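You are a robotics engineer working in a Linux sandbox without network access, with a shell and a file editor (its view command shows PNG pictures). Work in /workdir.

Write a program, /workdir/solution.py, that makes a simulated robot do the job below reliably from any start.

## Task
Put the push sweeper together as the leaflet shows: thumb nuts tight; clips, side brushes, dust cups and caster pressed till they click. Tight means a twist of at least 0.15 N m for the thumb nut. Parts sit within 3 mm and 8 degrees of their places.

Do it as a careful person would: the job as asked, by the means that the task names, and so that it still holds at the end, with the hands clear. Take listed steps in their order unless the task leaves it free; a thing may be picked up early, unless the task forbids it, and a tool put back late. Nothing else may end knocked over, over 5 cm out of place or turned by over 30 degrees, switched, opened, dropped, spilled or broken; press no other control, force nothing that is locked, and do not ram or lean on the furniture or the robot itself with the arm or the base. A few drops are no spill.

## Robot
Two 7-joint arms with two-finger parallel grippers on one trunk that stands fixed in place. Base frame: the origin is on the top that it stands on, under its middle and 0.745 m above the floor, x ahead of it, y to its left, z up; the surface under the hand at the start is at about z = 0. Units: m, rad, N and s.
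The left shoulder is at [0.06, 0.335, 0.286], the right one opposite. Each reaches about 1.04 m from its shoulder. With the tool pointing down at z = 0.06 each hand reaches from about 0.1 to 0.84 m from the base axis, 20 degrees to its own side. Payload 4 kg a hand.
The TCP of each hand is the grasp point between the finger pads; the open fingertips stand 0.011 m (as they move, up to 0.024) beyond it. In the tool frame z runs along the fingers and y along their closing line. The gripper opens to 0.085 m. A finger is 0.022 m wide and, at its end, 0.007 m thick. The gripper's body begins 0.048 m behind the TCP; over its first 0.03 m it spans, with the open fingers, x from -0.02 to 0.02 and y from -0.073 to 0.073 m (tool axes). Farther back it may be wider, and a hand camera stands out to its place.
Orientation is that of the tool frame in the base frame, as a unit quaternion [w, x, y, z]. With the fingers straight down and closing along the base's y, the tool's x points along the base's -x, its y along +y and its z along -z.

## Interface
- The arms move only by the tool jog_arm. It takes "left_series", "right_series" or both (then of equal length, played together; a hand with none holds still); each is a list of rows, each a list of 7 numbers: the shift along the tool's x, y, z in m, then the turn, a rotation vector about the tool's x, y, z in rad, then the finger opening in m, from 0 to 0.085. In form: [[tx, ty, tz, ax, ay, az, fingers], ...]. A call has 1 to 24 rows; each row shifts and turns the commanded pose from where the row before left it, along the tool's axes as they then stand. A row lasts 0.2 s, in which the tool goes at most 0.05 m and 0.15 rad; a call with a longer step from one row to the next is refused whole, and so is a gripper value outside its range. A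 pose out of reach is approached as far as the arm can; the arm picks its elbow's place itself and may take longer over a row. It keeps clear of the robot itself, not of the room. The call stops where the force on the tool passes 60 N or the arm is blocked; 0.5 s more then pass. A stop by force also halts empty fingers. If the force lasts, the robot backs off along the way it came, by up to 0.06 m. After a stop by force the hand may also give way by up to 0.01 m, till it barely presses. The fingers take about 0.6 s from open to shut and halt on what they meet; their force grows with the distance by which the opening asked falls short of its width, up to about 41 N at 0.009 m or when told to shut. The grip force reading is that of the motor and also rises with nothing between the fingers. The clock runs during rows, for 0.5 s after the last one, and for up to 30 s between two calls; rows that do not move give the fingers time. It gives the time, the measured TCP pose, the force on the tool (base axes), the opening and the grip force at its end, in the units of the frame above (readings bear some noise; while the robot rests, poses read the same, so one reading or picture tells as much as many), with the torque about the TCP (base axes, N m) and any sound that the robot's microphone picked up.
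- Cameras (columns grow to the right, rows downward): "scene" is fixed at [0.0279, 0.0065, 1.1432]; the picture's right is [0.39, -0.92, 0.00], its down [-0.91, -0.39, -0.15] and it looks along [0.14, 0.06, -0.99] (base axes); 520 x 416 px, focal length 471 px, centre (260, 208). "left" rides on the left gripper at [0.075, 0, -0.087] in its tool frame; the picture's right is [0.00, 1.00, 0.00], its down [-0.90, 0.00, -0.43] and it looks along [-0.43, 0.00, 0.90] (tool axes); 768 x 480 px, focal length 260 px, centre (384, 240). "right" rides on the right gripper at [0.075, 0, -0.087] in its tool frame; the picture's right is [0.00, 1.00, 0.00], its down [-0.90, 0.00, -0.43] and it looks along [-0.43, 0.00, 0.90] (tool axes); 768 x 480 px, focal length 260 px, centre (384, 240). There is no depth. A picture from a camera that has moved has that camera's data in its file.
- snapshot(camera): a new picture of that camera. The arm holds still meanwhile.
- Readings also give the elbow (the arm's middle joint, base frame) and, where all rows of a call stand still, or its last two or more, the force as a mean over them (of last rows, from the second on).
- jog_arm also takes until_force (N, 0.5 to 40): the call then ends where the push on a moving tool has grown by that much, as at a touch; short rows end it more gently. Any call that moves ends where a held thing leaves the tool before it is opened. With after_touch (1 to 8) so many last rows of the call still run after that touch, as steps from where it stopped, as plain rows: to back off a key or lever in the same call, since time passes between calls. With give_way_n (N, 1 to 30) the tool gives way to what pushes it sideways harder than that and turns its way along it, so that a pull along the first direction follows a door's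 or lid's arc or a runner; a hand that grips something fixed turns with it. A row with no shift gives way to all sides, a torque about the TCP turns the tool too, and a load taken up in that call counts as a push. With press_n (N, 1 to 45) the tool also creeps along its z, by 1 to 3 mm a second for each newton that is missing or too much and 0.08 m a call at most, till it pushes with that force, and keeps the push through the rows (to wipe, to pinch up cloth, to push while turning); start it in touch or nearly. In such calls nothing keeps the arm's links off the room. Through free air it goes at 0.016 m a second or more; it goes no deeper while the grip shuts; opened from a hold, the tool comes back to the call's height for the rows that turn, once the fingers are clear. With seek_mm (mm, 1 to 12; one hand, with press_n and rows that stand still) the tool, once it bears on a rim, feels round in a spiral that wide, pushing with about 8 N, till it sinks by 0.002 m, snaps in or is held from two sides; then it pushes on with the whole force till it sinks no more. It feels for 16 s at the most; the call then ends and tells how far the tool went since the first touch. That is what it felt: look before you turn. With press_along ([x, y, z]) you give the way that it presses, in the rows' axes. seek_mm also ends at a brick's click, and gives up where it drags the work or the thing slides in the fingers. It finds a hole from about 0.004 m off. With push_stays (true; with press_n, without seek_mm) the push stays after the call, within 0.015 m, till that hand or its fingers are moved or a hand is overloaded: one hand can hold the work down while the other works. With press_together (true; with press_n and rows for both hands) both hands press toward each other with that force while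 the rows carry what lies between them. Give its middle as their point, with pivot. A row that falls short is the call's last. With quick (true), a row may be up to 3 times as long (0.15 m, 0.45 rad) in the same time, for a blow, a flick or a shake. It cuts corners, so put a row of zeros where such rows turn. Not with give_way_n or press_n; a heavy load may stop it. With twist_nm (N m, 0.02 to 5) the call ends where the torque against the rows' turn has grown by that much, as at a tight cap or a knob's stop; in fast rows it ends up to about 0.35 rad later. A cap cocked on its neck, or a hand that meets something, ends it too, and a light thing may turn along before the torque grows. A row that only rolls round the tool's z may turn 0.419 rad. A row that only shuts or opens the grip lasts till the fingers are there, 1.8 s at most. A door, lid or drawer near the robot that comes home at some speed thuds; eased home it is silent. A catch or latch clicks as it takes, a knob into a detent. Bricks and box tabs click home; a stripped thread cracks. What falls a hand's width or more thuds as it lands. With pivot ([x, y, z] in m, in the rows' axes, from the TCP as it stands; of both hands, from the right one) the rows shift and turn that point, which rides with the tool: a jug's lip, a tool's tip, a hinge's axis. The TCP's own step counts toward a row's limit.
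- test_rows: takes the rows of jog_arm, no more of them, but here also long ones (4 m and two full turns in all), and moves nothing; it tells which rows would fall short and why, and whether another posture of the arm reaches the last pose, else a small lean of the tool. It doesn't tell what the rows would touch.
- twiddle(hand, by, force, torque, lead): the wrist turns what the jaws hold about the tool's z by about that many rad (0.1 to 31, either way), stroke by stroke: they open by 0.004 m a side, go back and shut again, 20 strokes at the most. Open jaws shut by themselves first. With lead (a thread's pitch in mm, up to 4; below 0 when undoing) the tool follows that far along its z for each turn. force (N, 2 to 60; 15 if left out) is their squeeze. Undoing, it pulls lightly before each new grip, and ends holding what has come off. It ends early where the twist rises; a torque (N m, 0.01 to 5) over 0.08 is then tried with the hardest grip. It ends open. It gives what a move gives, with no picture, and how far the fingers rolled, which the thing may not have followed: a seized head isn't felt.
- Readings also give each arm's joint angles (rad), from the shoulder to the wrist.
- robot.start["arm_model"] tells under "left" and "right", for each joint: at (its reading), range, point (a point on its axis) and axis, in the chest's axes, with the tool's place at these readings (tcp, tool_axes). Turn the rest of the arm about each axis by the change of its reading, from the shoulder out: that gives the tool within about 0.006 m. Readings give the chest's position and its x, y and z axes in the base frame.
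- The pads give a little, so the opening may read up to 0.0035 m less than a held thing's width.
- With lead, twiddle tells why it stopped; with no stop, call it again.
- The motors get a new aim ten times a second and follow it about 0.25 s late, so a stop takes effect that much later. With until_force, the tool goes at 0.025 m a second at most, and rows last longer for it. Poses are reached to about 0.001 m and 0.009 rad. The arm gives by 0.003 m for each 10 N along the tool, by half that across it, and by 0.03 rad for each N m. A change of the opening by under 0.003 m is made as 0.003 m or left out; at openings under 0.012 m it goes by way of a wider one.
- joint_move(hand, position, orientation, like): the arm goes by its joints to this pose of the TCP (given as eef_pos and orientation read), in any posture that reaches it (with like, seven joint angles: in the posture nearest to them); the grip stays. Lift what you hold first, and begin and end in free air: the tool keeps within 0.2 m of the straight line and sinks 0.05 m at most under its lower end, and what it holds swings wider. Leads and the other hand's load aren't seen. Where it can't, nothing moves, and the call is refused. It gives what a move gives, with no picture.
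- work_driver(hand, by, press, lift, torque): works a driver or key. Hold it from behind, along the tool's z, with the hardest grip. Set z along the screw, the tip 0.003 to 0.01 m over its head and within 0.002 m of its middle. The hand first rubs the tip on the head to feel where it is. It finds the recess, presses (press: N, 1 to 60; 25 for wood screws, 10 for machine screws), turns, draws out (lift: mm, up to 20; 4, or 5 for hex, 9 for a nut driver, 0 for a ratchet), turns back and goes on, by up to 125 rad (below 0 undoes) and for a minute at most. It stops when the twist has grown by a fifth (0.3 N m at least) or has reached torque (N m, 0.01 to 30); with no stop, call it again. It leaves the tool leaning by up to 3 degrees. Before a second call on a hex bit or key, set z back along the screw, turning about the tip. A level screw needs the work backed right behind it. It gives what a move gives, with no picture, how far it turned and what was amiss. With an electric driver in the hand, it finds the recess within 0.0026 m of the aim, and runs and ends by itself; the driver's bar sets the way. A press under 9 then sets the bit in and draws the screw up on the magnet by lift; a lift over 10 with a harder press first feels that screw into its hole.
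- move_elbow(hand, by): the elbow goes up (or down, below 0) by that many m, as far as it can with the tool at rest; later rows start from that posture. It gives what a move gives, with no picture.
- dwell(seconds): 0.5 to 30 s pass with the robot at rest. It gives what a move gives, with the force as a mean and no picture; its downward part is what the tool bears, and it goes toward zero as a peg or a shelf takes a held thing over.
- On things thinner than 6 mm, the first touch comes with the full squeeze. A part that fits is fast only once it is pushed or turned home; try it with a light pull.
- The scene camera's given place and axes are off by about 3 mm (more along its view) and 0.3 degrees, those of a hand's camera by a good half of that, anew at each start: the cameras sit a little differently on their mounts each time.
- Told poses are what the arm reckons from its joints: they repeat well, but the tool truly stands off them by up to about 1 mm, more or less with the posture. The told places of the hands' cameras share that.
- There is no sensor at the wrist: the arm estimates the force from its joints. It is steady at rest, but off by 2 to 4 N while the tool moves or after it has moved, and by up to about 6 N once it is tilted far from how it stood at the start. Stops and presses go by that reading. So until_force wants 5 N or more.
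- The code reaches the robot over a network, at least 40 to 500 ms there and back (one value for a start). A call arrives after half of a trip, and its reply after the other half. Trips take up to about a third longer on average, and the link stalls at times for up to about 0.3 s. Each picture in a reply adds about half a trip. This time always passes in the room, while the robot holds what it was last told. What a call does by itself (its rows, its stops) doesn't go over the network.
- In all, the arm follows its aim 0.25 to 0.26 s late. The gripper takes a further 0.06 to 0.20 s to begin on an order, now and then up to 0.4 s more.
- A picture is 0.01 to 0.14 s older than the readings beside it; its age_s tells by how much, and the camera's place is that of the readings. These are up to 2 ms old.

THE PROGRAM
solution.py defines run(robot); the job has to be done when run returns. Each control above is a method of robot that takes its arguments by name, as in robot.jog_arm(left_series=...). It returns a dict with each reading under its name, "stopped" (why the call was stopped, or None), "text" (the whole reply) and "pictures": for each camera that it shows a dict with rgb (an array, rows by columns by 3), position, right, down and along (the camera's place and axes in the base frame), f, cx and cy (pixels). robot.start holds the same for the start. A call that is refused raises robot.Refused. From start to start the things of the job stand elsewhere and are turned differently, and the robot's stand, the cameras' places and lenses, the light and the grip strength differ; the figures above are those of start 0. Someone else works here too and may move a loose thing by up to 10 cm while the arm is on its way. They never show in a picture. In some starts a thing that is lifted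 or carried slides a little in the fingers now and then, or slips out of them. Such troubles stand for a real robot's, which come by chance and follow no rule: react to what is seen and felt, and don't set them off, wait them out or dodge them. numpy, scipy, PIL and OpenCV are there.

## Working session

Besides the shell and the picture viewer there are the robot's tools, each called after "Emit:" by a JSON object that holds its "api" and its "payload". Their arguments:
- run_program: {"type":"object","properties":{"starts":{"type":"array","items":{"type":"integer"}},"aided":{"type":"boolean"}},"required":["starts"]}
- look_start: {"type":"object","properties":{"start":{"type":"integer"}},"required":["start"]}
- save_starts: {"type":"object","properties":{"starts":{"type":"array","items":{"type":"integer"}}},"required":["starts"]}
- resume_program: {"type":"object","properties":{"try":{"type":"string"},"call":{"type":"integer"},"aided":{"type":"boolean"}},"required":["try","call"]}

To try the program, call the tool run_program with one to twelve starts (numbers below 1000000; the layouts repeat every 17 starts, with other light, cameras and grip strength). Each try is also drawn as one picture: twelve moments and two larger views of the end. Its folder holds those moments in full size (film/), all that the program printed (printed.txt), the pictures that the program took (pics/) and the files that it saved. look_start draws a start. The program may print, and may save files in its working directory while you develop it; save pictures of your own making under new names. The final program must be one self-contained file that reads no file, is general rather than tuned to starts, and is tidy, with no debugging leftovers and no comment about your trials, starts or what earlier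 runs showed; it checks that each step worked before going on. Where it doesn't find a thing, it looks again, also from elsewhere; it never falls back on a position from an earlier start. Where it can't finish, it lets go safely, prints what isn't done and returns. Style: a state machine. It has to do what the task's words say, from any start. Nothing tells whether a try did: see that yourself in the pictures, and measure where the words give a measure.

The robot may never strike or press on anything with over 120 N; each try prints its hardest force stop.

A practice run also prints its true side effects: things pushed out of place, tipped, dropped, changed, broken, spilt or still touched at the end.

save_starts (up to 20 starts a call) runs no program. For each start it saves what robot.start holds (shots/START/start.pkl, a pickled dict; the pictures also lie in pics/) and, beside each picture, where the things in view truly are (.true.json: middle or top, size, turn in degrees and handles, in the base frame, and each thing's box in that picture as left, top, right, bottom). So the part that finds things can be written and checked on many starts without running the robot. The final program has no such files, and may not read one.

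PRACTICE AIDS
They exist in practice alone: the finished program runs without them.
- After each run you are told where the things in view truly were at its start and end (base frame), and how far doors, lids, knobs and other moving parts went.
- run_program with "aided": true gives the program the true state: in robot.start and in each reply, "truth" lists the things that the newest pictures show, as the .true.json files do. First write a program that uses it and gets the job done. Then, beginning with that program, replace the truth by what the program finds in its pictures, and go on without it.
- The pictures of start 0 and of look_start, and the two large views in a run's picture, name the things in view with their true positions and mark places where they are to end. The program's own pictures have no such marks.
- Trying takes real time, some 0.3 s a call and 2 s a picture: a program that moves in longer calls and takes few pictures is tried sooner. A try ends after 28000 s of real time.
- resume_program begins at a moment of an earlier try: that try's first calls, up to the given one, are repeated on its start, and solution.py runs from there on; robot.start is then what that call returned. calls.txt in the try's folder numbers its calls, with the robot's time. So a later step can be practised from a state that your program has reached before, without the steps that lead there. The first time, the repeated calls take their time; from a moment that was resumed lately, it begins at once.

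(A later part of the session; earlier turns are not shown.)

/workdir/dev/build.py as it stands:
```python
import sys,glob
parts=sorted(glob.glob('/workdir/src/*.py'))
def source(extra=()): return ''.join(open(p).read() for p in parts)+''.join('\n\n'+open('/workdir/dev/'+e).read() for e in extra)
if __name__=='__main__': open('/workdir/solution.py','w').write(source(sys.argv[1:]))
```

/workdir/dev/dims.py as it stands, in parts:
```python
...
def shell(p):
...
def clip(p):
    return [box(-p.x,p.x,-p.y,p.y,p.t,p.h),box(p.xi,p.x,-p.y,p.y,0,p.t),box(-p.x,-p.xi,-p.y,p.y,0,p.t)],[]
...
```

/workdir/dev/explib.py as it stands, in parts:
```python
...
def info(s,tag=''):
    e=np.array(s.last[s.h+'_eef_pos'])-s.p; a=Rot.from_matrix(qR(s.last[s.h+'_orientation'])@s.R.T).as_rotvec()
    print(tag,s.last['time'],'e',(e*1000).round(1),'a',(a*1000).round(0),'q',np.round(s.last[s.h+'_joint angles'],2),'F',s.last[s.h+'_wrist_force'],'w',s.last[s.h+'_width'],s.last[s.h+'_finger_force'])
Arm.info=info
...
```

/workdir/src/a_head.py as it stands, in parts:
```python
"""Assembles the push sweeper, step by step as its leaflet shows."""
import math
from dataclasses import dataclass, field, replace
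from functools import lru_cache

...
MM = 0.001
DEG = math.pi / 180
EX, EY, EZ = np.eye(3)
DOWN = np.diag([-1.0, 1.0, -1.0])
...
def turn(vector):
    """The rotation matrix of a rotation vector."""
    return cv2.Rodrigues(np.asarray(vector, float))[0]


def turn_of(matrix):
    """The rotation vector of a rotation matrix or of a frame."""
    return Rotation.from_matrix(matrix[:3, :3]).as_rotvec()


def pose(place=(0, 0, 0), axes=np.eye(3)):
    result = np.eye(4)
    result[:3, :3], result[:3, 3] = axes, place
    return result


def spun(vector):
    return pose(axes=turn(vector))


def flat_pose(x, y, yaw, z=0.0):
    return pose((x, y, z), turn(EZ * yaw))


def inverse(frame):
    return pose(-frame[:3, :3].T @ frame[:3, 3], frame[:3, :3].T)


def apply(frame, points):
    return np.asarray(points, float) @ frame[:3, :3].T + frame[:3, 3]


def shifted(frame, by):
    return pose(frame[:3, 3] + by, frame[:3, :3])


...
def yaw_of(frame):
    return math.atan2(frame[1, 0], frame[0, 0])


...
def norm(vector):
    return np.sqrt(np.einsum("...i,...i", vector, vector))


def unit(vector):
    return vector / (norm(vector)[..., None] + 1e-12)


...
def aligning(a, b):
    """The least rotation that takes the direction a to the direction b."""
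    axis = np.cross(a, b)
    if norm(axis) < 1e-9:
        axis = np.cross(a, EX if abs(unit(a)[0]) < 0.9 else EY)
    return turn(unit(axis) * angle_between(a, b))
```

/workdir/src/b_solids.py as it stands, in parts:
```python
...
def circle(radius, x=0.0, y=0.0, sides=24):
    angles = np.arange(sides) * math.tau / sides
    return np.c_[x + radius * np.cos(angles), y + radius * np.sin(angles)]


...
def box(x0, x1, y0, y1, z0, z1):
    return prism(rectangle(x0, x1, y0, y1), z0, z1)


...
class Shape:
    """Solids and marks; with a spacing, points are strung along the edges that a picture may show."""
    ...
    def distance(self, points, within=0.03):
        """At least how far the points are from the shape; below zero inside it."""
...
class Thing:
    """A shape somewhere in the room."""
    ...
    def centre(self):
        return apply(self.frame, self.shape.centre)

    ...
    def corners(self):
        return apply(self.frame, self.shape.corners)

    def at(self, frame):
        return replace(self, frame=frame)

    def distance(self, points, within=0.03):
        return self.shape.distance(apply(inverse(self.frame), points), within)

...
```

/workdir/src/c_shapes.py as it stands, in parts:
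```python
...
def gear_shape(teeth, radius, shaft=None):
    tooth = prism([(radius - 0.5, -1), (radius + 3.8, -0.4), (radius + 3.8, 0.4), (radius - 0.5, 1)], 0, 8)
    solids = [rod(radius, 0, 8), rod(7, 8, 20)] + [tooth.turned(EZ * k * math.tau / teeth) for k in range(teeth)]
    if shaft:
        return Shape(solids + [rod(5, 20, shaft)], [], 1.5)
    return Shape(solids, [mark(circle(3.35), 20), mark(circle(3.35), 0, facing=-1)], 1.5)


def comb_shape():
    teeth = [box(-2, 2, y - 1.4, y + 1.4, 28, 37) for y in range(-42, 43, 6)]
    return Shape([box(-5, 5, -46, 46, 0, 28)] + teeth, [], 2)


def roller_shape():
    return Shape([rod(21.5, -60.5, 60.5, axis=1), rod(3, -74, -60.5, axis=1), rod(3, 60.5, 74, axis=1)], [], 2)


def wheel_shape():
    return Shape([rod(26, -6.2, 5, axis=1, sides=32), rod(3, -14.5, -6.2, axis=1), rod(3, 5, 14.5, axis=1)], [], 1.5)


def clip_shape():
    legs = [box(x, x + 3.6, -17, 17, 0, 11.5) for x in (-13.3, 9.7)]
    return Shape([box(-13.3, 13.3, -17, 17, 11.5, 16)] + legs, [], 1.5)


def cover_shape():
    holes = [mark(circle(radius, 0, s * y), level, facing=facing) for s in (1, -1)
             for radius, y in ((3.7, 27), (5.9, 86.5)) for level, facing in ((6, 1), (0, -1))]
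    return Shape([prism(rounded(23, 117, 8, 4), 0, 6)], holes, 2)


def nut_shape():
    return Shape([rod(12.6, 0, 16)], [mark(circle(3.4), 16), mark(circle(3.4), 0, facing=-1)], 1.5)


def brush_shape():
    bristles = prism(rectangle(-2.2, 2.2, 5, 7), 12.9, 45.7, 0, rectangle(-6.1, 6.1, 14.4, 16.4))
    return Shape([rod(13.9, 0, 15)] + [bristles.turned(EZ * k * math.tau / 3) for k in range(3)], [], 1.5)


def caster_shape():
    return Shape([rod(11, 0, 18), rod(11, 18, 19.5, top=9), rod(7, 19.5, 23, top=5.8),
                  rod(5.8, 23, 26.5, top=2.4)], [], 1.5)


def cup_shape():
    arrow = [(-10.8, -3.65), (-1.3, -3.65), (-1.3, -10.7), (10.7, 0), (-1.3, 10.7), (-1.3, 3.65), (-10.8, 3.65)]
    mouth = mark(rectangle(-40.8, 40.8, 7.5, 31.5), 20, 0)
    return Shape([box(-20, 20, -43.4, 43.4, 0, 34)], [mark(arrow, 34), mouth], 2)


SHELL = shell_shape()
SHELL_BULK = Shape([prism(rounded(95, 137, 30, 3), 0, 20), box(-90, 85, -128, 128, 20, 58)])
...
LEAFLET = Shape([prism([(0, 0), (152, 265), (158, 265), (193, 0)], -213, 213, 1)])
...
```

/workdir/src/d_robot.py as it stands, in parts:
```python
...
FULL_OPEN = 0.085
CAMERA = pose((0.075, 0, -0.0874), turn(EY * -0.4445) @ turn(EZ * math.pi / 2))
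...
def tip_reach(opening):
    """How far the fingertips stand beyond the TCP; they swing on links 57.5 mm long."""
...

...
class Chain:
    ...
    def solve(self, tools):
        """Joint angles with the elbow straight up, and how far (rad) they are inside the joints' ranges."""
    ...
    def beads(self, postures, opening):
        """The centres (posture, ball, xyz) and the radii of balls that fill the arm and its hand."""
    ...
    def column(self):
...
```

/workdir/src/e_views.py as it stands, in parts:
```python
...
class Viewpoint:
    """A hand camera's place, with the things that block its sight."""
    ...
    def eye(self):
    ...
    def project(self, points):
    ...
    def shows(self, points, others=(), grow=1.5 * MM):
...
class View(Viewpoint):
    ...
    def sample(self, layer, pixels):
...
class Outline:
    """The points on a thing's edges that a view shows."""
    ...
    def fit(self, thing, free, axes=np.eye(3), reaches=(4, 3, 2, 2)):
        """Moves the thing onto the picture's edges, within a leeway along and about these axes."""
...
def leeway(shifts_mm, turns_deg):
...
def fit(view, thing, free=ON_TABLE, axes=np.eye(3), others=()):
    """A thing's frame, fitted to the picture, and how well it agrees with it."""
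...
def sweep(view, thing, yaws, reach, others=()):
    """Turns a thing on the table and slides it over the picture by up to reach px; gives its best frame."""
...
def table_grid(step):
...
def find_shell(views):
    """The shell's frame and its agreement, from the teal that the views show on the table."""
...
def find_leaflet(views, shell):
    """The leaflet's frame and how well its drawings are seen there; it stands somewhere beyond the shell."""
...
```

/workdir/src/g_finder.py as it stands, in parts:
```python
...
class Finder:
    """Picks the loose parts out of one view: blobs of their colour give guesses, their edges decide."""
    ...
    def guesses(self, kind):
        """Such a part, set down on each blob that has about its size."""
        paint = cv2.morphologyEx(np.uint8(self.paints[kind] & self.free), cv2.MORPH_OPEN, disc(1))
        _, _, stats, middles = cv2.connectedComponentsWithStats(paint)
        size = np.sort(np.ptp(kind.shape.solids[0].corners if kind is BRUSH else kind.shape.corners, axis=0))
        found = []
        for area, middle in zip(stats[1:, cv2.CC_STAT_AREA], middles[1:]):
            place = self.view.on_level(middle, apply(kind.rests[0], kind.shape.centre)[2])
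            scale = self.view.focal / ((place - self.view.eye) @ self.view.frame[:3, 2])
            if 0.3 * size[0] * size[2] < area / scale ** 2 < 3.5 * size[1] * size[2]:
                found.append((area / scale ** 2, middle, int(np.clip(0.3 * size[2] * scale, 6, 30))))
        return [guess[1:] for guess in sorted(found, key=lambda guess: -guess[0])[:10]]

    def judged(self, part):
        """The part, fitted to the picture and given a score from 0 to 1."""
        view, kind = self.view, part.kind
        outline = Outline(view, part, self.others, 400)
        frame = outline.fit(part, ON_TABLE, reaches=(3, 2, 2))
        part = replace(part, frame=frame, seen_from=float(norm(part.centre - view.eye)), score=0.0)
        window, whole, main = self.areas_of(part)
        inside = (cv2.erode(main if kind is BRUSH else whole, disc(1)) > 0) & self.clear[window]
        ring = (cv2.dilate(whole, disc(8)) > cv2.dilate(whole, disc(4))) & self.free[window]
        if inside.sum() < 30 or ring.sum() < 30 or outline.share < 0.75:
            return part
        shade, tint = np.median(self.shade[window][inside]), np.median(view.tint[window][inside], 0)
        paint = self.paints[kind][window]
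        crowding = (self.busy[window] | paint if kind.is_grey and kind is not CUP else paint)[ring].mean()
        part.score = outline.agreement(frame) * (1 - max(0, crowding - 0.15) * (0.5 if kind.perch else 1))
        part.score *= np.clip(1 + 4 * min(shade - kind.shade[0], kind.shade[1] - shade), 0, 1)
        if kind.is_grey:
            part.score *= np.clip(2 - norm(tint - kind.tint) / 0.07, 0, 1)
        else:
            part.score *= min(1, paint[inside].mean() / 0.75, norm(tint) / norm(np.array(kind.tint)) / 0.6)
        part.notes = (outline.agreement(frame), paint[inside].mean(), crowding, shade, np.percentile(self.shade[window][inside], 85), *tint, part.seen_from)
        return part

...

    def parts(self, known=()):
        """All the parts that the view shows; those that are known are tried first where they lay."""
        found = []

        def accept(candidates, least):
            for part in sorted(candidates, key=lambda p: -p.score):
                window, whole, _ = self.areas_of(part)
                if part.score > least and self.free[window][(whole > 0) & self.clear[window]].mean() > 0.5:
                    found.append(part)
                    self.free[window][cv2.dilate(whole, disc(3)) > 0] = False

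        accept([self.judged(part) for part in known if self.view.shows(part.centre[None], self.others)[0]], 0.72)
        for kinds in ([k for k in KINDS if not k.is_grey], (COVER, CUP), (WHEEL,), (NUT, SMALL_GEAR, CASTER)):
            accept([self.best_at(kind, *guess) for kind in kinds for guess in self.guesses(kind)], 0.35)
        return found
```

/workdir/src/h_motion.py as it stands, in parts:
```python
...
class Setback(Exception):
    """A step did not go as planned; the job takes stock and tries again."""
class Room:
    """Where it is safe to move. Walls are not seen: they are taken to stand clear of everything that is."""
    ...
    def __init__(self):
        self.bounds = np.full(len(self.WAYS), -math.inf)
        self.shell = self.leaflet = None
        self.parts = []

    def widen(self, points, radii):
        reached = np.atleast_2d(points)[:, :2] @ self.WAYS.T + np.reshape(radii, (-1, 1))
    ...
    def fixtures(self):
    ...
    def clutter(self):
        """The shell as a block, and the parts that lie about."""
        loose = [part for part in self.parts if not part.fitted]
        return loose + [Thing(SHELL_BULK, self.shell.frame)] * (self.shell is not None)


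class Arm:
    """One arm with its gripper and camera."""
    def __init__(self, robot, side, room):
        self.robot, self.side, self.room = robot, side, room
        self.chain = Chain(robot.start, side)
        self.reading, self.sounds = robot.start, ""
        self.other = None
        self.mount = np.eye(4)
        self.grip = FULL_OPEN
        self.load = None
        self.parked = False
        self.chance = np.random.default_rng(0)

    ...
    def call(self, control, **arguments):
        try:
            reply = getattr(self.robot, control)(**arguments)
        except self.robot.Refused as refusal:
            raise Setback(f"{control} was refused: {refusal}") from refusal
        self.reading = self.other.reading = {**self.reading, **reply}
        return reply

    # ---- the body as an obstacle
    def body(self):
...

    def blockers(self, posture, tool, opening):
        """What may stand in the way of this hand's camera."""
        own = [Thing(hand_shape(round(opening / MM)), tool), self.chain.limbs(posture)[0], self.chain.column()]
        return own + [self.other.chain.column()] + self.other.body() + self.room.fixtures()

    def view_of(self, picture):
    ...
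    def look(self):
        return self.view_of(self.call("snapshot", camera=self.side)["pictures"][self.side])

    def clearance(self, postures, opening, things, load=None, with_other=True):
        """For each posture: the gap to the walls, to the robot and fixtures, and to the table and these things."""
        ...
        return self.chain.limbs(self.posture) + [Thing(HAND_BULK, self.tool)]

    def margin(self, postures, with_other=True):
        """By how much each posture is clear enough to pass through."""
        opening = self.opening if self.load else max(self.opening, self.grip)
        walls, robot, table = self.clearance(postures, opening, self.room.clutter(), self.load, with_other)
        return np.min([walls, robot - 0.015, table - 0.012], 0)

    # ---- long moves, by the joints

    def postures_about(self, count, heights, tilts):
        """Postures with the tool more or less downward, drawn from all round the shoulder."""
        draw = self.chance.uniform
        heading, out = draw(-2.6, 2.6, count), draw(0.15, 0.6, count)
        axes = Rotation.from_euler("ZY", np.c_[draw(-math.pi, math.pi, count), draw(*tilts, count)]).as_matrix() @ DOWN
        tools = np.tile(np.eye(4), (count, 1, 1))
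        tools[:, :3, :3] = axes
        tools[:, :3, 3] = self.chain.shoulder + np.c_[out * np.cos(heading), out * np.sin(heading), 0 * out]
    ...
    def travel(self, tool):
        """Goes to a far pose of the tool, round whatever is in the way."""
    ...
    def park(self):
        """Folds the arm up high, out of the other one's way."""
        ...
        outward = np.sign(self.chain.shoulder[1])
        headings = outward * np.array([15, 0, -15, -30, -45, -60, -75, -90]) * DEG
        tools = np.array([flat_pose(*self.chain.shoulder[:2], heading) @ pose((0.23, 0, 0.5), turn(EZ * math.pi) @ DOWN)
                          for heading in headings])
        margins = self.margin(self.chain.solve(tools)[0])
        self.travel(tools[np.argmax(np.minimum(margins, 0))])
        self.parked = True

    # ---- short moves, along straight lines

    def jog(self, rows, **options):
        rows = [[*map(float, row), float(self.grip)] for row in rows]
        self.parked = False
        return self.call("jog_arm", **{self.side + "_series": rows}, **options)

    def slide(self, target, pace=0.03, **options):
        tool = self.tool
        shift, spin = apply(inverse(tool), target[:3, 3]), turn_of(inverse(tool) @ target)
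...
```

```bash
cd /workdir && python - <<'E'
import re
p='src/b_solids.py';s=open(p).read()
s=s.replace("angles = np.arange(sides) * math.tau / sides","angles = (np.arange(sides) + 0.5) * math.tau / sides")
open(p,'w').write(s)
E
cat > src/f_kinds.py <<'E'


# ---------------------------------------------------------------- the kinds of part

def both_sides(x, y, z, other_yaw=0.0):
    return [flat_pose(x * MM, y * MM, other_yaw, z * MM), flat_pose(x * MM, -y * MM, 0, z * MM)]


def in_the_middle(x, z):
    return [flat_pose(x * MM, 0, 0, z * MM)]


def spins_about(axis, degrees):
    return np.array([spun(axis * angle * DEG) for angle in degrees])


ROUND = spins_about(EZ, range(0, 360, 15))
END_FOR_END = spins_about(EZ, (0, 180))
ONE_WAY = spins_about(EZ, (0,))
ROLLING = spins_about(EY, range(-50, 51, 10))
UPRIGHT, OVERTURNED = (0, 0, -1), (0, 0, 1)
GEAR_DOWNS = (UPRIGHT, (1, 0, 0.55), OVERTURNED)
TILTS = (0, 10, -10, 20, -20, 30, -30, 45, -45, 60, -60)


def grasps_on(width, level, tilts=TILTS, spots=(0,), yaws=(90,), side=0.0):
    """The tool's frames in a part's frame: the pads reach down to a level (mm) and close across y, turned by a yaw."""
    frames = []
    for yaw, spot, tilt in itertools.product(yaws, spots, np.multiply(tilts, DEG)):
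        aside = np.clip(15 * math.sin(tilt), -10, 10)
        touch = pose(np.array([spot, side, level + abs(math.sin(tilt)) * (11 - abs(aside))]) * MM, turn(EY * tilt) @ DOWN)
        frames.append(spun(EZ * yaw * DEG) @ touch @ pose((aside * MM, 0, -tip_reach(width * MM))))
    return np.array(frames)


@dataclass(eq=False)
class Kind:
    """How a part looks, how it is held, and where and how it goes into the shell."""
    name: str
    shape: Shape
    places: list                # its frames in the finished shell
    tint: tuple                 # log of red and of blue over green
    shade: tuple                # the range of the log of its brightness over the table's
    period: float               # the turn about its z after which it looks the same
    downs: tuple                # the directions in its frame on which it can rest, the usual one first
    width: float                # between the pads
    grasps: np.ndarray
    spins: np.ndarray           # the turns of it that make no difference to its place
    entry: float                # how far above its place it first meets the shell
    clicks: bool = False
    perch: float = None         # the height of its frame on the stand that it comes on
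    stand: Shape = None
    rests: list = field(init=False)

    def __post_init__(self):
        facets = ConvexHull(self.shape.corners).equations
        self.rests = [pose((0, 0, self.perch))] if self.perch else []
        for down in self.downs:
            *normal, offset = facets[np.argmax(facets[:, :3] @ unit(np.array(down, float)))]
            self.rests.append(pose((0, 0, -offset), aligning(np.array(normal), -EZ)))

    @property
    def is_grey(self):
        return norm(np.array(self.tint)) < 0.2


@dataclass(eq=False)
class Part(Thing):
    kind: Kind
    fitted: bool = False
    seen_from: float = math.inf
    score: float = 0.0


SMALL_GEAR = Kind(
    "small gear", gear_shape(12, 9.8), both_sides(6, 90, 11), (0.01, -0.02), (-0.45, 0.45), 30 * DEG, GEAR_DOWNS,
    14 * MM, grasps_on(14, 10), ROUND, 16 * MM)
MIDDLE_GEAR = Kind(
    "middle gear", gear_shape(14, 11.8), both_sides(28.4, 76, 11), (0.19, -0.7), (-1, 0.3), math.tau / 14, GEAR_DOWNS,
    14 * MM, grasps_on(14, 10), ROUND, 16 * MM)
LARGE_GEAR = Kind(
    "large gear", gear_shape(20, 17.7, 38), both_sides(61.1, 86.5, 11), (-0.24, 0.43), (-1.2, 0.2), 18 * DEG,
    GEAR_DOWNS[:2], 10 * MM, grasps_on(10, 22), ROUND, 16 * MM)
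COMB = Kind(
    "comb", comb_shape(), in_the_middle(15.75, 4.2), (-0.35, -0.34), (-1.4, 0), 180 * DEG, (UPRIGHT, (1, 0, 0)),
    10 * MM, grasps_on(10, 12), END_FOR_END, 16 * MM)
ROLLER = Kind(
    "roller", roller_shape(), in_the_middle(-19, 31.1), (0.23, 0.47), (-1, 0.2), 180 * DEG, (UPRIGHT,),
    43 * MM, grasps_on(43, -6), np.vstack([ROLLING, ROLLING @ END_FOR_END[1]]), 9 * MM, perch=0.033,
    stand=Shape([box(-28, 28, -85, 85, 0, 12)]))
WHEEL = Kind(
    "wheel", wheel_shape(), both_sides(-19, 112, 31.1, math.pi), (0.01, 0.03), (-1.8, -0.45), 360 * DEG,
    (UPRIGHT, (0, 1, -0.4), (0, -1, -0.4)), 12 * MM, grasps_on(12, 9, tilts=(0,), yaws=(0, 180)), ROLLING, 30 * MM,
    perch=0.033, stand=Shape([box(-28, 28, -28, 28, 0, 7)]))
CLIP = Kind(
    "clip", clip_shape(), both_sides(-19, 85.5, 25.7), (0.52, -0.48), (-0.9, 0.4), 180 * DEG,
    (UPRIGHT, OVERTURNED, (1, 0, 0), (0, 1, 0)), 26.6 * MM, grasps_on(26.6, 7.5), END_FOR_END, 11.5 * MM, clicks=True)
COVER = Kind(
    "cover", cover_shape(), in_the_middle(61.1, 31.5), (0.01, -0.01), (0.15, 0.9), 180 * DEG, (UPRIGHT,),
    46 * MM, grasps_on(46, -4, tilts=TILTS[:9]), END_FOR_END, 17.5 * MM, perch=0.01,
    stand=Shape([box(-32, 32, -70, 70, 0, 3)]))
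NUT = Kind(
    "thumb nut", nut_shape(), both_sides(61.1, 27, 37.5), (0, 0.03), (-1.8, -0.3), 0, (UPRIGHT, (1, 0, 0)),
    25.2 * MM, grasps_on(25.2, 3), ROUND, 8.2 * MM)
BRUSH = Kind(
    "side brush", brush_shape(), both_sides(61.1, 86.5, 39), (0.83, -0.02), (-1.3, 0.2), 120 * DEG,
    (UPRIGHT, OVERTURNED), 27.8 * MM, grasps_on(27.8, 3), ROUND, 10 * MM, clicks=True)
CASTER = Kind(
    "caster", caster_shape(), in_the_middle(-69, 30), (0, 0.01), (-0.7, 0.15), 0, ((1, 0, 0), UPRIGHT),
    22 * MM, grasps_on(22, 2), ROUND, 9 * MM, clicks=True)
CUP = Kind(
    "dust cup", cup_shape(), both_sides(-68.9, 64.45, 4.2), (-0.05, 0.06), (-0.7, 0.5), 360 * DEG,
    (UPRIGHT, (1, 0, 0), (-1, 0, 0), OVERTURNED), 40 * MM, grasps_on(40, 26, spots=(-9, 9), yaws=(90, -90)), ONE_WAY,
    16 * MM, clicks=True)
KINDS = (SMALL_GEAR, MIDDLE_GEAR, LARGE_GEAR, COMB, ROLLER, WHEEL, CLIP, COVER, NUT, BRUSH, CASTER, CUP)
E
sed -i 's/^import math$/import itertools\nimport math/' src/a_head.py
cat > dev/t6.py <<'E'
from lib import *
for t in (0,20,45,-45):
    g=grasps_on(14,10,tilts=(t,),yaws=(0,))[0];tip=tip_reach(0.014)
    print(t,apply(g,[(-.011,0,tip),(.011,0,tip),(0,0,0)])*1000)
E
cd dev && python t6.py
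```

```text
0 [[ 11.      0.     10.   ]
 [-11.      0.     10.   ]
 [  0.      0.     34.485]]
20 [[  5.516   0.     10.   ]
 [-15.158   0.     17.524]
 [  3.554   0.     36.771]]
45 [[  0.707   0.     10.   ]
 [-14.849   0.     25.556]
 [ 10.243   0.     35.092]]
-45 [[ 14.849   0.     25.556]
 [ -0.707   0.     10.   ]
 [-10.243   0.     35.092]]
```

```bash
cd /workdir && cat > src/i_plan.py <<'E'


# ---------------------------------------------------------------- choosing an arm and a grasp

CARRY_HEIGHT = 0.074
PLAY_ON_TABLE, PLAY_IN_SHELL = 5 * MM, 2 * MM
SECOND_TRIP = 1.0


def rise_of(thing):
    """How far a thing has to be lifted to pass over all the others."""
    return CARRY_HEIGHT - thing.corners[:, 2].min()


def backed_off(tools, rise):
    """The poses from which open fingers come down: straight above, but in the plane of their pads."""
    way = EZ - tools[..., :3, 1] * tools[..., 2:3, 1]
    result = tools.copy()
    result[..., :3, 3] += way * rise / np.maximum(way[..., 2:], 0.5)
    return result


@dataclass(eq=False)
class Plan:
    """One trip of one part."""
    arm: Arm
    part: Part
    grasp: np.ndarray           # the tool in the part's frame
    goal: np.ndarray            # the part's frame at the end, in the shell's frame if it goes to a place
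    cost: float
    place: np.ndarray = None


class Planner:
    """Finds the easiest way to bring a part to a place, by way of a spot on the table where that helps."""

    def __init__(self, room, arms):
        self.room, self.arms = room, arms

    def handling(self, arm, part, things, play, weight):
        """The cost of each grasp (row) in each of its turns (column) on a part that lies so."""
        kind = part.kind
        tools = (part.frame @ kind.spins @ kind.grasps[:, None]).reshape(-1, 4, 4)
        lean = np.arccos(np.clip(-tools[:, 2, 2], -1, 1))
        cost = np.where(lean < 70 * DEG, weight * lean ** 2 + tools[:, 2, 1] ** 2, math.inf)
        for poses in (tools, backed_off(tools, rise_of(part))):
            usable = np.flatnonzero(np.isfinite(cost))
            cost[usable] += arm.strain(poses[usable], kind.width + 2 * play, things)
        return cost.reshape(len(kind.grasps), -1)

    def taking(self, arm, part, things):
        return self.handling(arm, part, things + [part] * (part.kind is not BRUSH), PLAY_ON_TABLE, 1.5)

    def placing(self, arm, kind, place, things):
        return self.handling(arm, Part(kind.shape, self.room.shell.frame @ place, kind), things, PLAY_IN_SHELL, 5)

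    @staticmethod
    def trip(arm, part, taking, goal, leaving):
        row = np.argmin(taking.min(1) + leaving.min(1))
        first, last = part.kind.spins[taking[row].argmin()], part.kind.spins[leaving[row].argmin()]
        return Plan(arm, part, first @ part.kind.grasps[row], goal @ last @ inverse(first),
                    taking[row].min() + leaving[row].min())

    def best(self, parts, places, may_stage=True):
        """The next trip toward putting one of the parts into one of the places, or None."""
        kind, room = parts[0].kind, self.room
        placings = [(arm, place, self.placing(arm, kind, place, room.obstacles())) for arm in self.arms for place in places]

        def direct(part, takings):
            return min((replace(self.trip(arm, part, takings[arm], place, placing), place=place)
                        for arm, place, placing in placings), key=lambda plan: plan.cost)

        takings = {part: {arm: self.taking(arm, part, room.obstacles(but=part)) for arm in self.arms} for part in parts}
        best = min((direct(part, takings[part]) for part in parts), key=lambda plan: plan.cost)
        part = min(parts, key=lambda p: min(taking.min() for taking in takings[p].values()))
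        at_best = min(t.min() for t in takings[part].values()) + min(p[2].min() for p in placings) + SECOND_TRIP
        for staged in self.stages(part) if may_stage or math.isinf(best.cost) else ():
            if best.cost < at_best + 0.3 or math.isinf(at_best):
                break
            there = {arm: self.taking(arm, staged, room.obstacles(but=part)) for arm in self.arms}
            plan = min((self.trip(arm, part, takings[part][arm], staged.frame, there[arm]) for arm in self.arms),
                       key=lambda plan: plan.cost)
            plan.cost += direct(staged, there).cost + SECOND_TRIP
            best = min(best, plan, key=lambda plan: plan.cost)
        return best if math.isfinite(best.cost) else None

    def stages(self, part):
        """The part, set upright on free spots of the table that both arms reach well."""
        kind, room = part.kind, self.room
        cells = table_grid(0.02)[0]
        hull = ConvexHull(room.on_table).equations
        cells = cells[(cells[:, :2] @ hull[:, :2].T + hull[:, 2]).max(1) < -0.5 * kind.shape.radius]
        things = [t for t in room.clutter() + room.fixtures() if t is not part] + [a.chain.column() for a in self.arms]
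        gaps = np.min([t.distance(cells + EZ * 0.005, 0.2) for t in things], 0) - kind.shape.radius
        reaches = np.abs([norm((cells - arm.chain.shoulder)[:, :2]) - 0.43 for arm in self.arms])
        costs = np.where(gaps > 0.012, reaches.max(0) + 0.5 * reaches.min(0) + 4 * np.maximum(0.04 - gaps, 0), math.inf)
        rest = next(rest for rest in kind.rests if rest[2, 2] > 0.99 and rest[2, 3] != kind.perch)
        for _ in range(6):
            if np.isfinite(costs).any():
                cell = cells[costs.argmin()]
                costs[norm(cells - cell) < 0.08] = math.inf
                for yaw in (0,) if kind.spins is ROUND else np.arange(0, 360, 45) * DEG:
                    staged = Part(kind.shape, flat_pose(*cell[:2], yaw) @ rest, kind)
                    yield staged
E
python - <<'E'
p='/workdir/src/h_motion.py';s=open(p).read()
s=s.replace('''        self.parts = []

    def widen''','''        self.parts, self.stands = [], []
        self.on_table = np.zeros((0, 2))

    @property
    def loose(self):
        return [part for part in self.parts if not part.fitted]

    @property
    def fitted(self):
        """The parts in the shell, whose own frames are given in the shell's."""
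        return [part.at(self.shell.frame @ part.frame) for part in self.parts if part.fitted]

    def widen''')
s=s.replace('''        loose = [part for part in self.parts if not part.fitted]
        return loose + [Thing(SHELL_BULK, self.shell.frame)] * (self.shell is not None)
''','''        return self.loose + self.stands + ([Thing(SHELL_BULK, self.shell.frame)] if self.shell else [])

    def obstacles(self, but=None):
        """All that is on the table, in its true shape."""
        return [part for part in self.loose if part is not but] + self.stands + [self.shell] + self.fitted
''')
s=s.replace('''    # ---- long moves, by the joints
''','''    def strain(self, tools, opening, things):
        """How near each pose comes to the joints' limits and to obstacles; infinite where it can't be taken."""
        postures, slack = self.chain.solve(tools)
        cost, reached = np.full(len(tools), math.inf), slack > 0.05
        if reached.any():
            walls, robot, table = self.clearance(postures[reached], opening, things, with_other=False)
            gaps = np.array([(slack[reached] - 0.05) / 0.25, walls / 0.04, (robot - 0.015) / 0.02, table / 0.004])
            nearness = np.maximum(1 - gaps, 0) ** 2
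            cost[reached] = np.where(gaps.min(0) > 0, np.array([0.3, 0.5, 0.3, 1]) @ nearness, math.inf)
        return cost

    # ---- long moves, by the joints
''')
s=s.replace('''        self.reading = self.other.reading = {**self.reading, **reply}
''','''        self.reading = self.other.reading = {**self.reading, **reply}
        self.sounds += reply["text"]
''')
open(p,'w').write(s)
p='/workdir/src/g_finder.py';s=open(p).read()
s='\n'.join(l for l in s.split('\n') if 'part.notes' not in l)
open(p,'w').write(s)
E
cat > src/j_scout.py <<'E'


# ---------------------------------------------------------------- keeping track of what is on the table

SEEN_IN_PASSING = leeway((10, 10, 0.7), (0.25, 0.25, 10))


class Scout:
    """Looks round with the hands' cameras and keeps the room's list of things up to date."""

    def __init__(self, room, arms):
        self.room, self.arms = room, arms
        self.cells = table_grid(0.03)[0]
        self.unseen = np.zeros(len(self.cells))

    def stake_out(self, thing, radius=0.1):
        """A thing shows that there is table under it and room about it."""
        self.room.widen(thing.centre if isinstance(thing, Part) else thing.corners, radius)
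        self.room.on_table = np.vstack([self.room.on_table, thing.corners[::7, :2]])

    def track_shell(self, view, others=()):
        """Fits the shell to the view, and tells how well it agrees."""
        shell, others = self.room.shell, self.room.fitted + list(others)
        shell = shell.at(flat_pose(*shell.frame[:2, 3], yaw_of(shell.frame)))
        outline = Outline(view, shell, others)
        if outline.share < 0.15:
            return 0.0
        frame = outline.fit(shell, SEEN_IN_PASSING)
        agreement = outline.agreement(frame)
        if agreement < 0.5:
            guess = sweep(view, shell, np.arange(-6, 6.1) * DEG, 18, others)
            frame, agreement = max((frame, agreement), fit(view, shell.at(guess), SEEN_IN_PASSING, others=others),
                                   key=lambda result: result[1])
        if agreement > 0.35:
            self.room.shell = shell.at(frame)
        return agreement

    def notice(self, view):
        """Takes in all that a view shows."""
        room = self.room
        self.track_shell(view)
        finder = Finder(view, [Thing(SHELL_BULK, room.shell.frame)])
        found = [part for part in finder.parts(room.loose) if self.is_likely(part)]
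        for old in room.loose:
            rivals = [new for new in found if norm(new.centre - old.centre) < 0.02]
            if rivals and self.trust(rivals[0]) < 0.8 * self.trust(old):
                found.remove(rivals[0])
            elif rivals or finder.shows_plainly(old):
                room.parts.remove(old)
        room.parts += found
        for part in found:
            if part.score > 0.7 or part.score > 0.5 and not part.kind.is_grey:
                self.stake_out(part)
                if part.kind.perch and abs(part.frame[2, 3] - part.kind.perch) < 2 * MM:
                    room.stands = [stand for stand in room.stands if norm(stand.centre - part.centre) > 0.04]
                    room.stands.append(Thing(part.kind.stand, flat_pose(*part.frame[:2, 3], yaw_of(part.frame))))
        self.unseen[self.covered_by(view)] *= 0.1
        dbg('  notice', [f'{p.kind.name[:5]}{p.score:.2f}' for p in found])

    def is_likely(self, part):
        foot = part.centre[None] * (1, 1, 0) + EZ * MM
        things = self.room.fixtures() + self.room.stands * (not part.kind.perch)
        return all(thing.distance(foot)[0] > 0 for thing in things)

    @staticmethod
    def trust(part):
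        return part.score / max(part.seen_from, 0.25)

    def covered_by(self, viewpoint):
        """The cells of the table that a camera sees well."""
        distances = norm(self.cells - viewpoint.eye)
        seen = (distances < 0.5) & (viewpoint.eye[2] > 0.6 * distances) & (self.unseen > 0)
        seen[seen] = viewpoint.shows(self.cells[seen], grow=0.015)
        return seen

    def doubt(self, around, spread):
        """Marks the table about a point as wanting a look."""
        cells, room = self.cells, self.room
        near = np.min([norm((cells - arm.chain.shoulder)[:, :2]) for arm in self.arms], 0) < 0.75
        free = np.all([thing.distance(cells + EZ * 0.01) > 0.01 for thing in room.fixtures() + [room.shell]], 0)
        before = apply(inverse(room.leaflet.frame), cells)[:, 0] < 0.2
        want = np.exp(-(norm(cells - around) / spread) ** 2) * near * free * before
        self.unseen = np.maximum(self.unseen, want * (want > 0.1))

    def look_round(self, arms):
        """Takes the view that shows most of what has not been seen."""
        choices = []
        for arm in arms:
            postures, tools = arm.postures_about(1500, (0.2, 0.3), (-0.5, 0.5))
            free = arm.margin(postures, with_other=False) > 0
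            for posture, tool in zip(postures[free][:80], tools[free]):
                viewpoint = Viewpoint(tool @ CAMERA, arm.blockers(posture, tool, FULL_OPEN, with_other=False))
                choices.append((self.unseen @ self.covered_by(viewpoint) * (0.6 if arm.parked else 1), arm, tool))
        if not choices:
            raise Setback("there is no room to look round")
        gain, arm, tool = max(choices, key=lambda choice: choice[0])
        arm.take_over()
        arm.grip = FULL_OPEN
        arm.travel(tool)
        if arm.opening < FULL_OPEN - 0.005:
            arm.set_grip(FULL_OPEN)
        self.notice(arm.look())
        return gain

    def calibrate(self, arm):
        """Finds how the camera sits on its hand, by looking at the shell from all sides."""
        room, views = self.room, []
        arm.take_over()
        for height, heading in ((0.16, 0), (0.1, 90), (0.16, 180), (0.1, 270)):
            tools = np.array([room.shell.frame @ flat_pose(x, y, (heading + off) * DEG) @ pose((0.02, 0, height), DOWN)
                              for x, y in ((0, 0), (0, 0.07), (0, -0.07), (0.07, 0), (-0.07, 0))
                              for off in (0, -20, 20, -40, 40)])
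            postures, slack = arm.chain.solve(tools)
            usable = (slack > 0.1) & (arm.margin(postures) > 0)
            if usable.any():
                arm.travel(tools[usable.argmax()])
                views.append(arm.look())
        if len(views) < 2:
            raise Setback(f"the {arm.side} hand can't get over the shell")
        frame, mount = find_shell(views)[0], arm.mount
        for _ in range(2):
            mount, frame, agreement = calibrate(views, Thing(SHELL, frame), mount)
        dbg('calibrated', arm.side, len(views), (mount[:3, 3] / MM).round(2), (turn_of(mount) / MM).round(1), round(agreement, 2))
        if agreement < 0.35:
            raise Setback(f"the {arm.side} camera's views of the shell don't agree")
        arm.mount, arm.calibrated, room.shell = mount, True, Thing(SHELL, frame)
        return views
E
python - <<'E'
p='/workdir/src/h_motion.py';s=open(p).read()
s=s.replace('''    def blockers(self, posture, tool, opening):''','''    def blockers(self, posture, tool, opening, with_other=True):''')
s=s.replace("return own + [self.other.chain.column()] + self.other.body() + self.room.fixtures()","return own + [self.other.chain.column()] + self.other.body() * with_other + self.room.fixtures()")
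s=s.replace("        self.mount = np.eye(4)\n","        self.mount, self.calibrated = np.eye(4), False\n")
s=s.replace('''    # ---- short moves, along straight lines
''','''    def take_over(self):
        self.other.park()

    # ---- short moves, along straight lines
''')
s+='''
    def set_grip(self, opening):
        self.grip = float(np.clip(opening, 0, FULL_OPEN))
        return self.jog(np.zeros((1, 6)))

    def reach(self, target, tolerance=0.25 * MM):
        """A short move that is repeated until the tool is truly there."""
        for _ in range(3):
            reply = self.slide(target, 0.012)
            if reply["stopped"]:
                raise Setback(f"the {self.side} hand was stopped: {reply['stopped']}")
            dbg('    reach', ((self.tool[:3, 3] - target[:3, 3]) / MM).round(2), (turn_of(self.tool @ inverse(target)) / MM).round(1))
            if norm(self.tool[:3, 3] - target[:3, 3]) < tolerance:
                break
'''
open(p,'w').write(s)
p='/workdir/src/g_finder.py';s=open(p).read()
s=s.replace('''    def parts(self, known=()):''','''    def shows_plainly(self, part):
        """Whether the part could not have been missed, if it still lay there."""
        if norm(part.centre - self.view.eye) > max(0.35, part.seen_from):
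            return False
        return self.view.shows(part.corners[::5], self.others).all() and self.view.sample(self.clear, self.view.project(part.centre))

    def parts(self, known=()):''')
open(p,'w').write(s)
E
cat > src/k_job.py <<'E'


# ---------------------------------------------------------------- the job

class State(Enum):
    GET_BEARINGS = auto()
    SURVEY = auto()
    CHOOSE = auto()
    SEARCH = auto()
    PICK = auto()
    SET_ASIDE = auto()
    ALIGN = auto()
    INSERT = auto()
    TIGHTEN = auto()
    CHECK = auto()
    RECOVER = auto()
    CLEAR_HANDS = auto()
    DONE = auto()


LYING = leeway((20, 20, 0.6), (0, 0, 20))


def off(a, b):  # dbg
    d = inverse(b) @ a  # dbg
    return f'{(d[:3, 3] / MM).round(2)} {(turn_of(d) / DEG).round(1)}'  # dbg


class Job:
    """The state machine: each state is the method of the same name, and returns the next state."""

    def __init__(self, robot):
        self.robot, self.room = robot, Room()
        self.arms = left, right = Arm(robot, "left", self.room), Arm(robot, "right", self.room)
        left.other, right.other = right, left
        self.scout, self.planner = Scout(self.room, self.arms), Planner(self.room, self.arms)
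        self.open_places = {kind: list(kind.places) for kind in KINDS}
        self.plan, self.staged, self.setbacks, self.searches = None, None, 0, 0

    def run(self):
        state = State.GET_BEARINGS
        while state is not State.DONE:
            dbg(state.name, self.arms[0].reading['time'])
            try:
                state = getattr(self, state.name.lower())()
            except Setback as setback:
                print("setback:", setback)
                self.setbacks += 1
                state = State.RECOVER if self.setbacks < 12 else State.DONE

    def get_bearings(self):
        room = self.room
        for arm in self.arms:
            centres, radii = arm.chain.beads(arm.posture[None], FULL_OPEN)
            room.widen(centres[0], radii)
            room.widen(arm.chain.shoulder, 0.1)
        room.widen(np.zeros(3), 0.2)
        views = [arm.view_of(self.robot.start["pictures"][arm.side]) for arm in self.arms]
        room.shell = Thing(SHELL, find_shell(views)[0])
        room.leaflet = Thing(LEAFLET, find_leaflet(views, room.shell.frame)[0])
        room.widen(room.leaflet.corners, 0)
        self.scout.stake_out(room.shell)
        for arm in self.arms:
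            arm.slide(shifted(arm.tool, EZ * (0.38 - arm.tool[2, 3])))
        return State.SURVEY

    def survey(self):
        self.scout.doubt(self.room.shell.centre, 0.5)
        for arm in self.arms:
            for view in self.scout.calibrate(arm):
                self.scout.notice(view)
            for _ in range(3):
                self.scout.look_round([arm])
        dbg([(p.kind.name, round(p.score, 2)) for p in sorted(self.room.parts, key=lambda p: KINDS.index(p.kind))])
        return State.CHOOSE

    def choose(self):
        kind = next((kind for kind in KINDS if self.open_places[kind]), None)
        if kind is None:
            return State.CLEAR_HANDS
        places = self.open_places[kind]
        parts = sorted((part for part in self.room.loose if part.kind is kind), key=lambda p: -Scout.trust(p))[:len(places)]
        if not parts:
            return State.SEARCH
        self.plan = self.planner.best(parts, places, self.staged is not kind)
        if self.plan is None:
            self.open_places[kind] = []  # dbg
            raise Setback(f"no grasp on the {kind.name} can be reached")
        dbg('PLAN', kind.name, self.plan.arm.side, round(self.plan.cost, 2), 'staged' if self.plan.place is None else self.plan.place[:3, 3], self.plan.part.centre.round(3), 'tilt', round(math.acos(-self.plan.grasp[2, 2]) / DEG))
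        return State.PICK

    def search(self):
        self.searches += 1
        if self.searches > 6:  # dbg
            self.open_places[next(kind for kind in KINDS if self.open_places[kind])] = []  # dbg
            self.searches = 0  # dbg
        if self.scout.look_round(self.arms) < 0.5:
            self.scout.doubt(self.room.shell.centre, 0.5)
        return State.CHOOSE

    def pick(self):
        plan, room = self.plan, self.room
        arm, part, kind = plan.arm, plan.part, plan.part.kind
        arm.take_over()
        arm.grip = FULL_OPEN
        arm.travel(backed_off(part.frame @ plan.grasp, rise_of(part)))
        arm.set_grip(FULL_OPEN)
        view = arm.look()
        self.scout.notice(view)
        seen = [p for p in room.loose if p.kind is kind and norm(p.centre - part.centre) < 0.012]
        if not seen:
            self.scout.doubt(part.centre, 0.12)
            return State.CHOOSE
        frame = min((seen[0].frame @ spin for spin in kind.likenesses), key=lambda f: norm(turn_of(f @ inverse(part.frame))))
        dbg('  seen', round(seen[0].score, 2), off(frame, part.frame))
        if norm(turn_of(frame @ inverse(part.frame))) > 20 * DEG:
            return State.CHOOSE
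        room.parts.remove(seen[0])
        part = part.at(frame)
        arm.grip = kind.width + 2 * PLAY_ON_TABLE
        arm.slide(backed_off(part.frame @ plan.grasp, 0.03), 0.012)
        part.frame, agreement = fit(arm.look(), part, LYING)
        dbg('  close', round(agreement, 2), off(part.frame, frame))
        reply = arm.slide(part.frame @ plan.grasp, 0.003, until_force=8)
        dbg('  down', reply['stopped'], off(arm.tool, part.frame @ plan.grasp), arm.force)
        arm.set_grip(0)
        dbg('  width', arm.opening / MM, arm.reading[arm.side + '_finger_force'], arm.force)
        if not -4.5 * MM < arm.opening - kind.width < 2.5 * MM:
            raise Setback(f"the {kind.name} is not in the fingers")
        held = inverse(arm.tool) @ part.frame
        held[1, 3] -= apply(held, plan.grasp[:3, 3])[1]
        arm.load = part.at(held)
        self.check_load(arm.look(), leeway((0.7, 0.3, 0.7), (1, 1, 3)))
        arm.slide(shifted(arm.tool, EZ * rise_of(part)), 0.012)
        return State.SET_ASIDE if plan.place is None else State.ALIGN

    def check_load(self, view, free=leeway((1.5, 0.2, 1.5), (0.5, 4, 0.5))):
        arm = self.plan.arm
        load = arm.load.at(arm.tool @ arm.load.frame)
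        frame, agreement = fit(view, load, free, arm.tool[:3, :3])
        held = inverse(arm.tool) @ frame
        dbg('  load', round(agreement, 2), ((apply(held, load.shape.centre) - arm.load.centre) / MM).round(2), (turn_of(held @ inverse(arm.load.frame)) / DEG).round(1), round(arm.opening / MM, 1))
        if arm.opening < load.kind.width - 4.5 * MM:
            raise Setback(f"the {load.kind.name} has slipped out")
        arm.load = arm.load.at(held)
        return load.at(frame)

    def set_aside(self):
        plan, arm = self.plan, self.plan.arm
        part = plan.part.at(plan.goal)
        arm.travel(shifted(plan.goal @ inverse(arm.load.frame), EZ * rise_of(part)))
        self.check_load(arm.look())
        target = plan.goal @ inverse(arm.load.frame)
        arm.slide(shifted(target, EZ * 0.006), 0.012)
        reply = arm.slide(shifted(target, EZ * -0.001), 0.001, until_force=5)
        dbg('  set down', reply['stopped'], off(arm.tool, target), arm.force)
        arm.load = None
        arm.set_grip(part.kind.width + 2 * PLAY_ON_TABLE)
        arm.slide(backed_off(target, rise_of(part)), 0.012)
        self.room.parts.append(part)
        self.staged = part.kind
        self.scout.notice(arm.look())
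        return State.CHOOSE

    def seat(self, above=0.0):
        """The tool's pose with the held part so far above its place."""
        return shifted(self.room.shell.frame @ self.plan.goal @ inverse(self.plan.arm.load.frame), EZ * above)

    def align(self):
        arm, kind = self.plan.arm, self.plan.part.kind
        arm.travel(self.seat(rise_of(self.plan.part.at(self.plan.goal))))
        for tolerance in (1 * MM, 0.25 * MM):
            view, before = arm.look(), self.room.shell.frame
            agreement = self.scout.track_shell(view, [self.check_load(view)])
            dbg('  shell', round(agreement, 2), off(self.room.shell.frame, before))
            arm.reach(self.seat(kind.entry + 4 * MM), tolerance)
        return State.INSERT

    def gap(self):
        return self.plan.arm.tool[2, 3] - self.seat()[2, 3]

    def report(self, what, reply):  # dbg
        arm = self.plan.arm  # dbg
        extra = [l for l in reply['text'].split('\n') if not l.startswith(('left', 'right', 'chest', 'time'))]  # dbg
        dbg(' ', what, 'at', ((arm.tool[:3, 3] - self.seat()[:3, 3]) @ self.room.shell.frame[:3, :3] / MM).round(2), 'F', arm.force, extra)  # dbg

    def insert(self):
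        arm, kind = self.plan.arm, self.plan.part.kind
        self.report('down', arm.slide(self.seat(-1 * MM), 0.001, until_force=5))
        if self.gap() > kind.entry - 2.5 * MM and kind is not NUT:
            arm.look()  # dbg
            self.report('seek', arm.jog(np.zeros((1, 6)), press_n=10, seek_mm=3, press_along=(-EZ @ arm.tool[:3, :3]).tolist()))
        if kind.clicks:
            self.report('press', arm.slide(self.seat(-8 * MM), 0.0006, until_force=32))
        arm.look()  # dbg
        return State.TIGHTEN if kind is NUT else State.CHECK

    def tighten(self):
        arm = self.plan.arm
        for _ in range(2):
            self.report('twiddle', arm.call("twiddle", hand=arm.side, by=25, force=30, torque=0.2, lead=1))
            arm.look()  # dbg
        return State.CHECK

    def check(self):
        plan, arm = self.plan, self.plan.arm
        part = arm.load.at(plan.goal)
        part.fitted, arm.load = True, None
        arm.set_grip(part.kind.width + 2 * PLAY_IN_SHELL)
        arm.slide(backed_off(arm.tool, rise_of(part)), 0.008)
        arm.set_grip(FULL_OPEN)
        view, before = arm.look(), self.room.shell.frame
        agreement = self.scout.track_shell(view, [part.at(before @ part.frame)])
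        dbg('  shell', round(agreement, 2), off(self.room.shell.frame, before))
        there = part.at(self.room.shell.frame @ part.frame)
        frame, agreement = fit(view, there, leeway((0.5, 0.5, 5), (2, 2, 10)), others=self.room.fitted + [self.room.shell])
        dbg('  placed', round(agreement, 2), off(frame, there.frame))
        self.room.parts.append(part)
        self.open_places[part.kind] = [place for place in self.open_places[part.kind] if place is not plan.place]
        self.staged = None
        return State.CHOOSE

    def recover(self):
        if self.plan:
            arm = self.plan.arm
            arm.load = None
            if arm.tool[2, 3] < 0.15:
                arm.set_grip(arm.opening + 0.006)
                arm.slide(backed_off(arm.tool, 0.15 - arm.tool[2, 3]), 0.012)
            arm.set_grip(FULL_OPEN)
            self.scout.notice(arm.look())
        return State.CHOOSE

    def clear_hands(self):
        for arm in self.arms:
            arm.park()
        return State.DONE


def run(robot):
    Job(robot).run()
E
python - <<'E'
p='/workdir/src/a_head.py';s=open(p).read()
s=s.replace("from functools import lru_cache","from enum import Enum, auto\nfrom functools import lru_cache")
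open(p,'w').write(s)
p='/workdir/src/f_kinds.py';s=open(p).read()
s=s.replace('''    @property
    def is_grey(self):''','''    @property
    def likenesses(self):
        """The turns about its z after which it looks the same."""
        return spins_about(EZ, np.arange(0, 359, self.period / DEG or 2))

    @property
    def is_grey(self):''')
open(p,'w').write(s)
E
cat dev/build.py
```

```text
import sys,glob
parts=sorted(glob.glob('/workdir/src/*.py'))
def source(extra=()): return ''.join(open(p).read() for p in parts)+''.join('\n\n'+open('/workdir/dev/'+e).read() for e in extra)
if __name__=='__main__': open('/workdir/solution.py','w').write(source(sys.argv[1:]))
```

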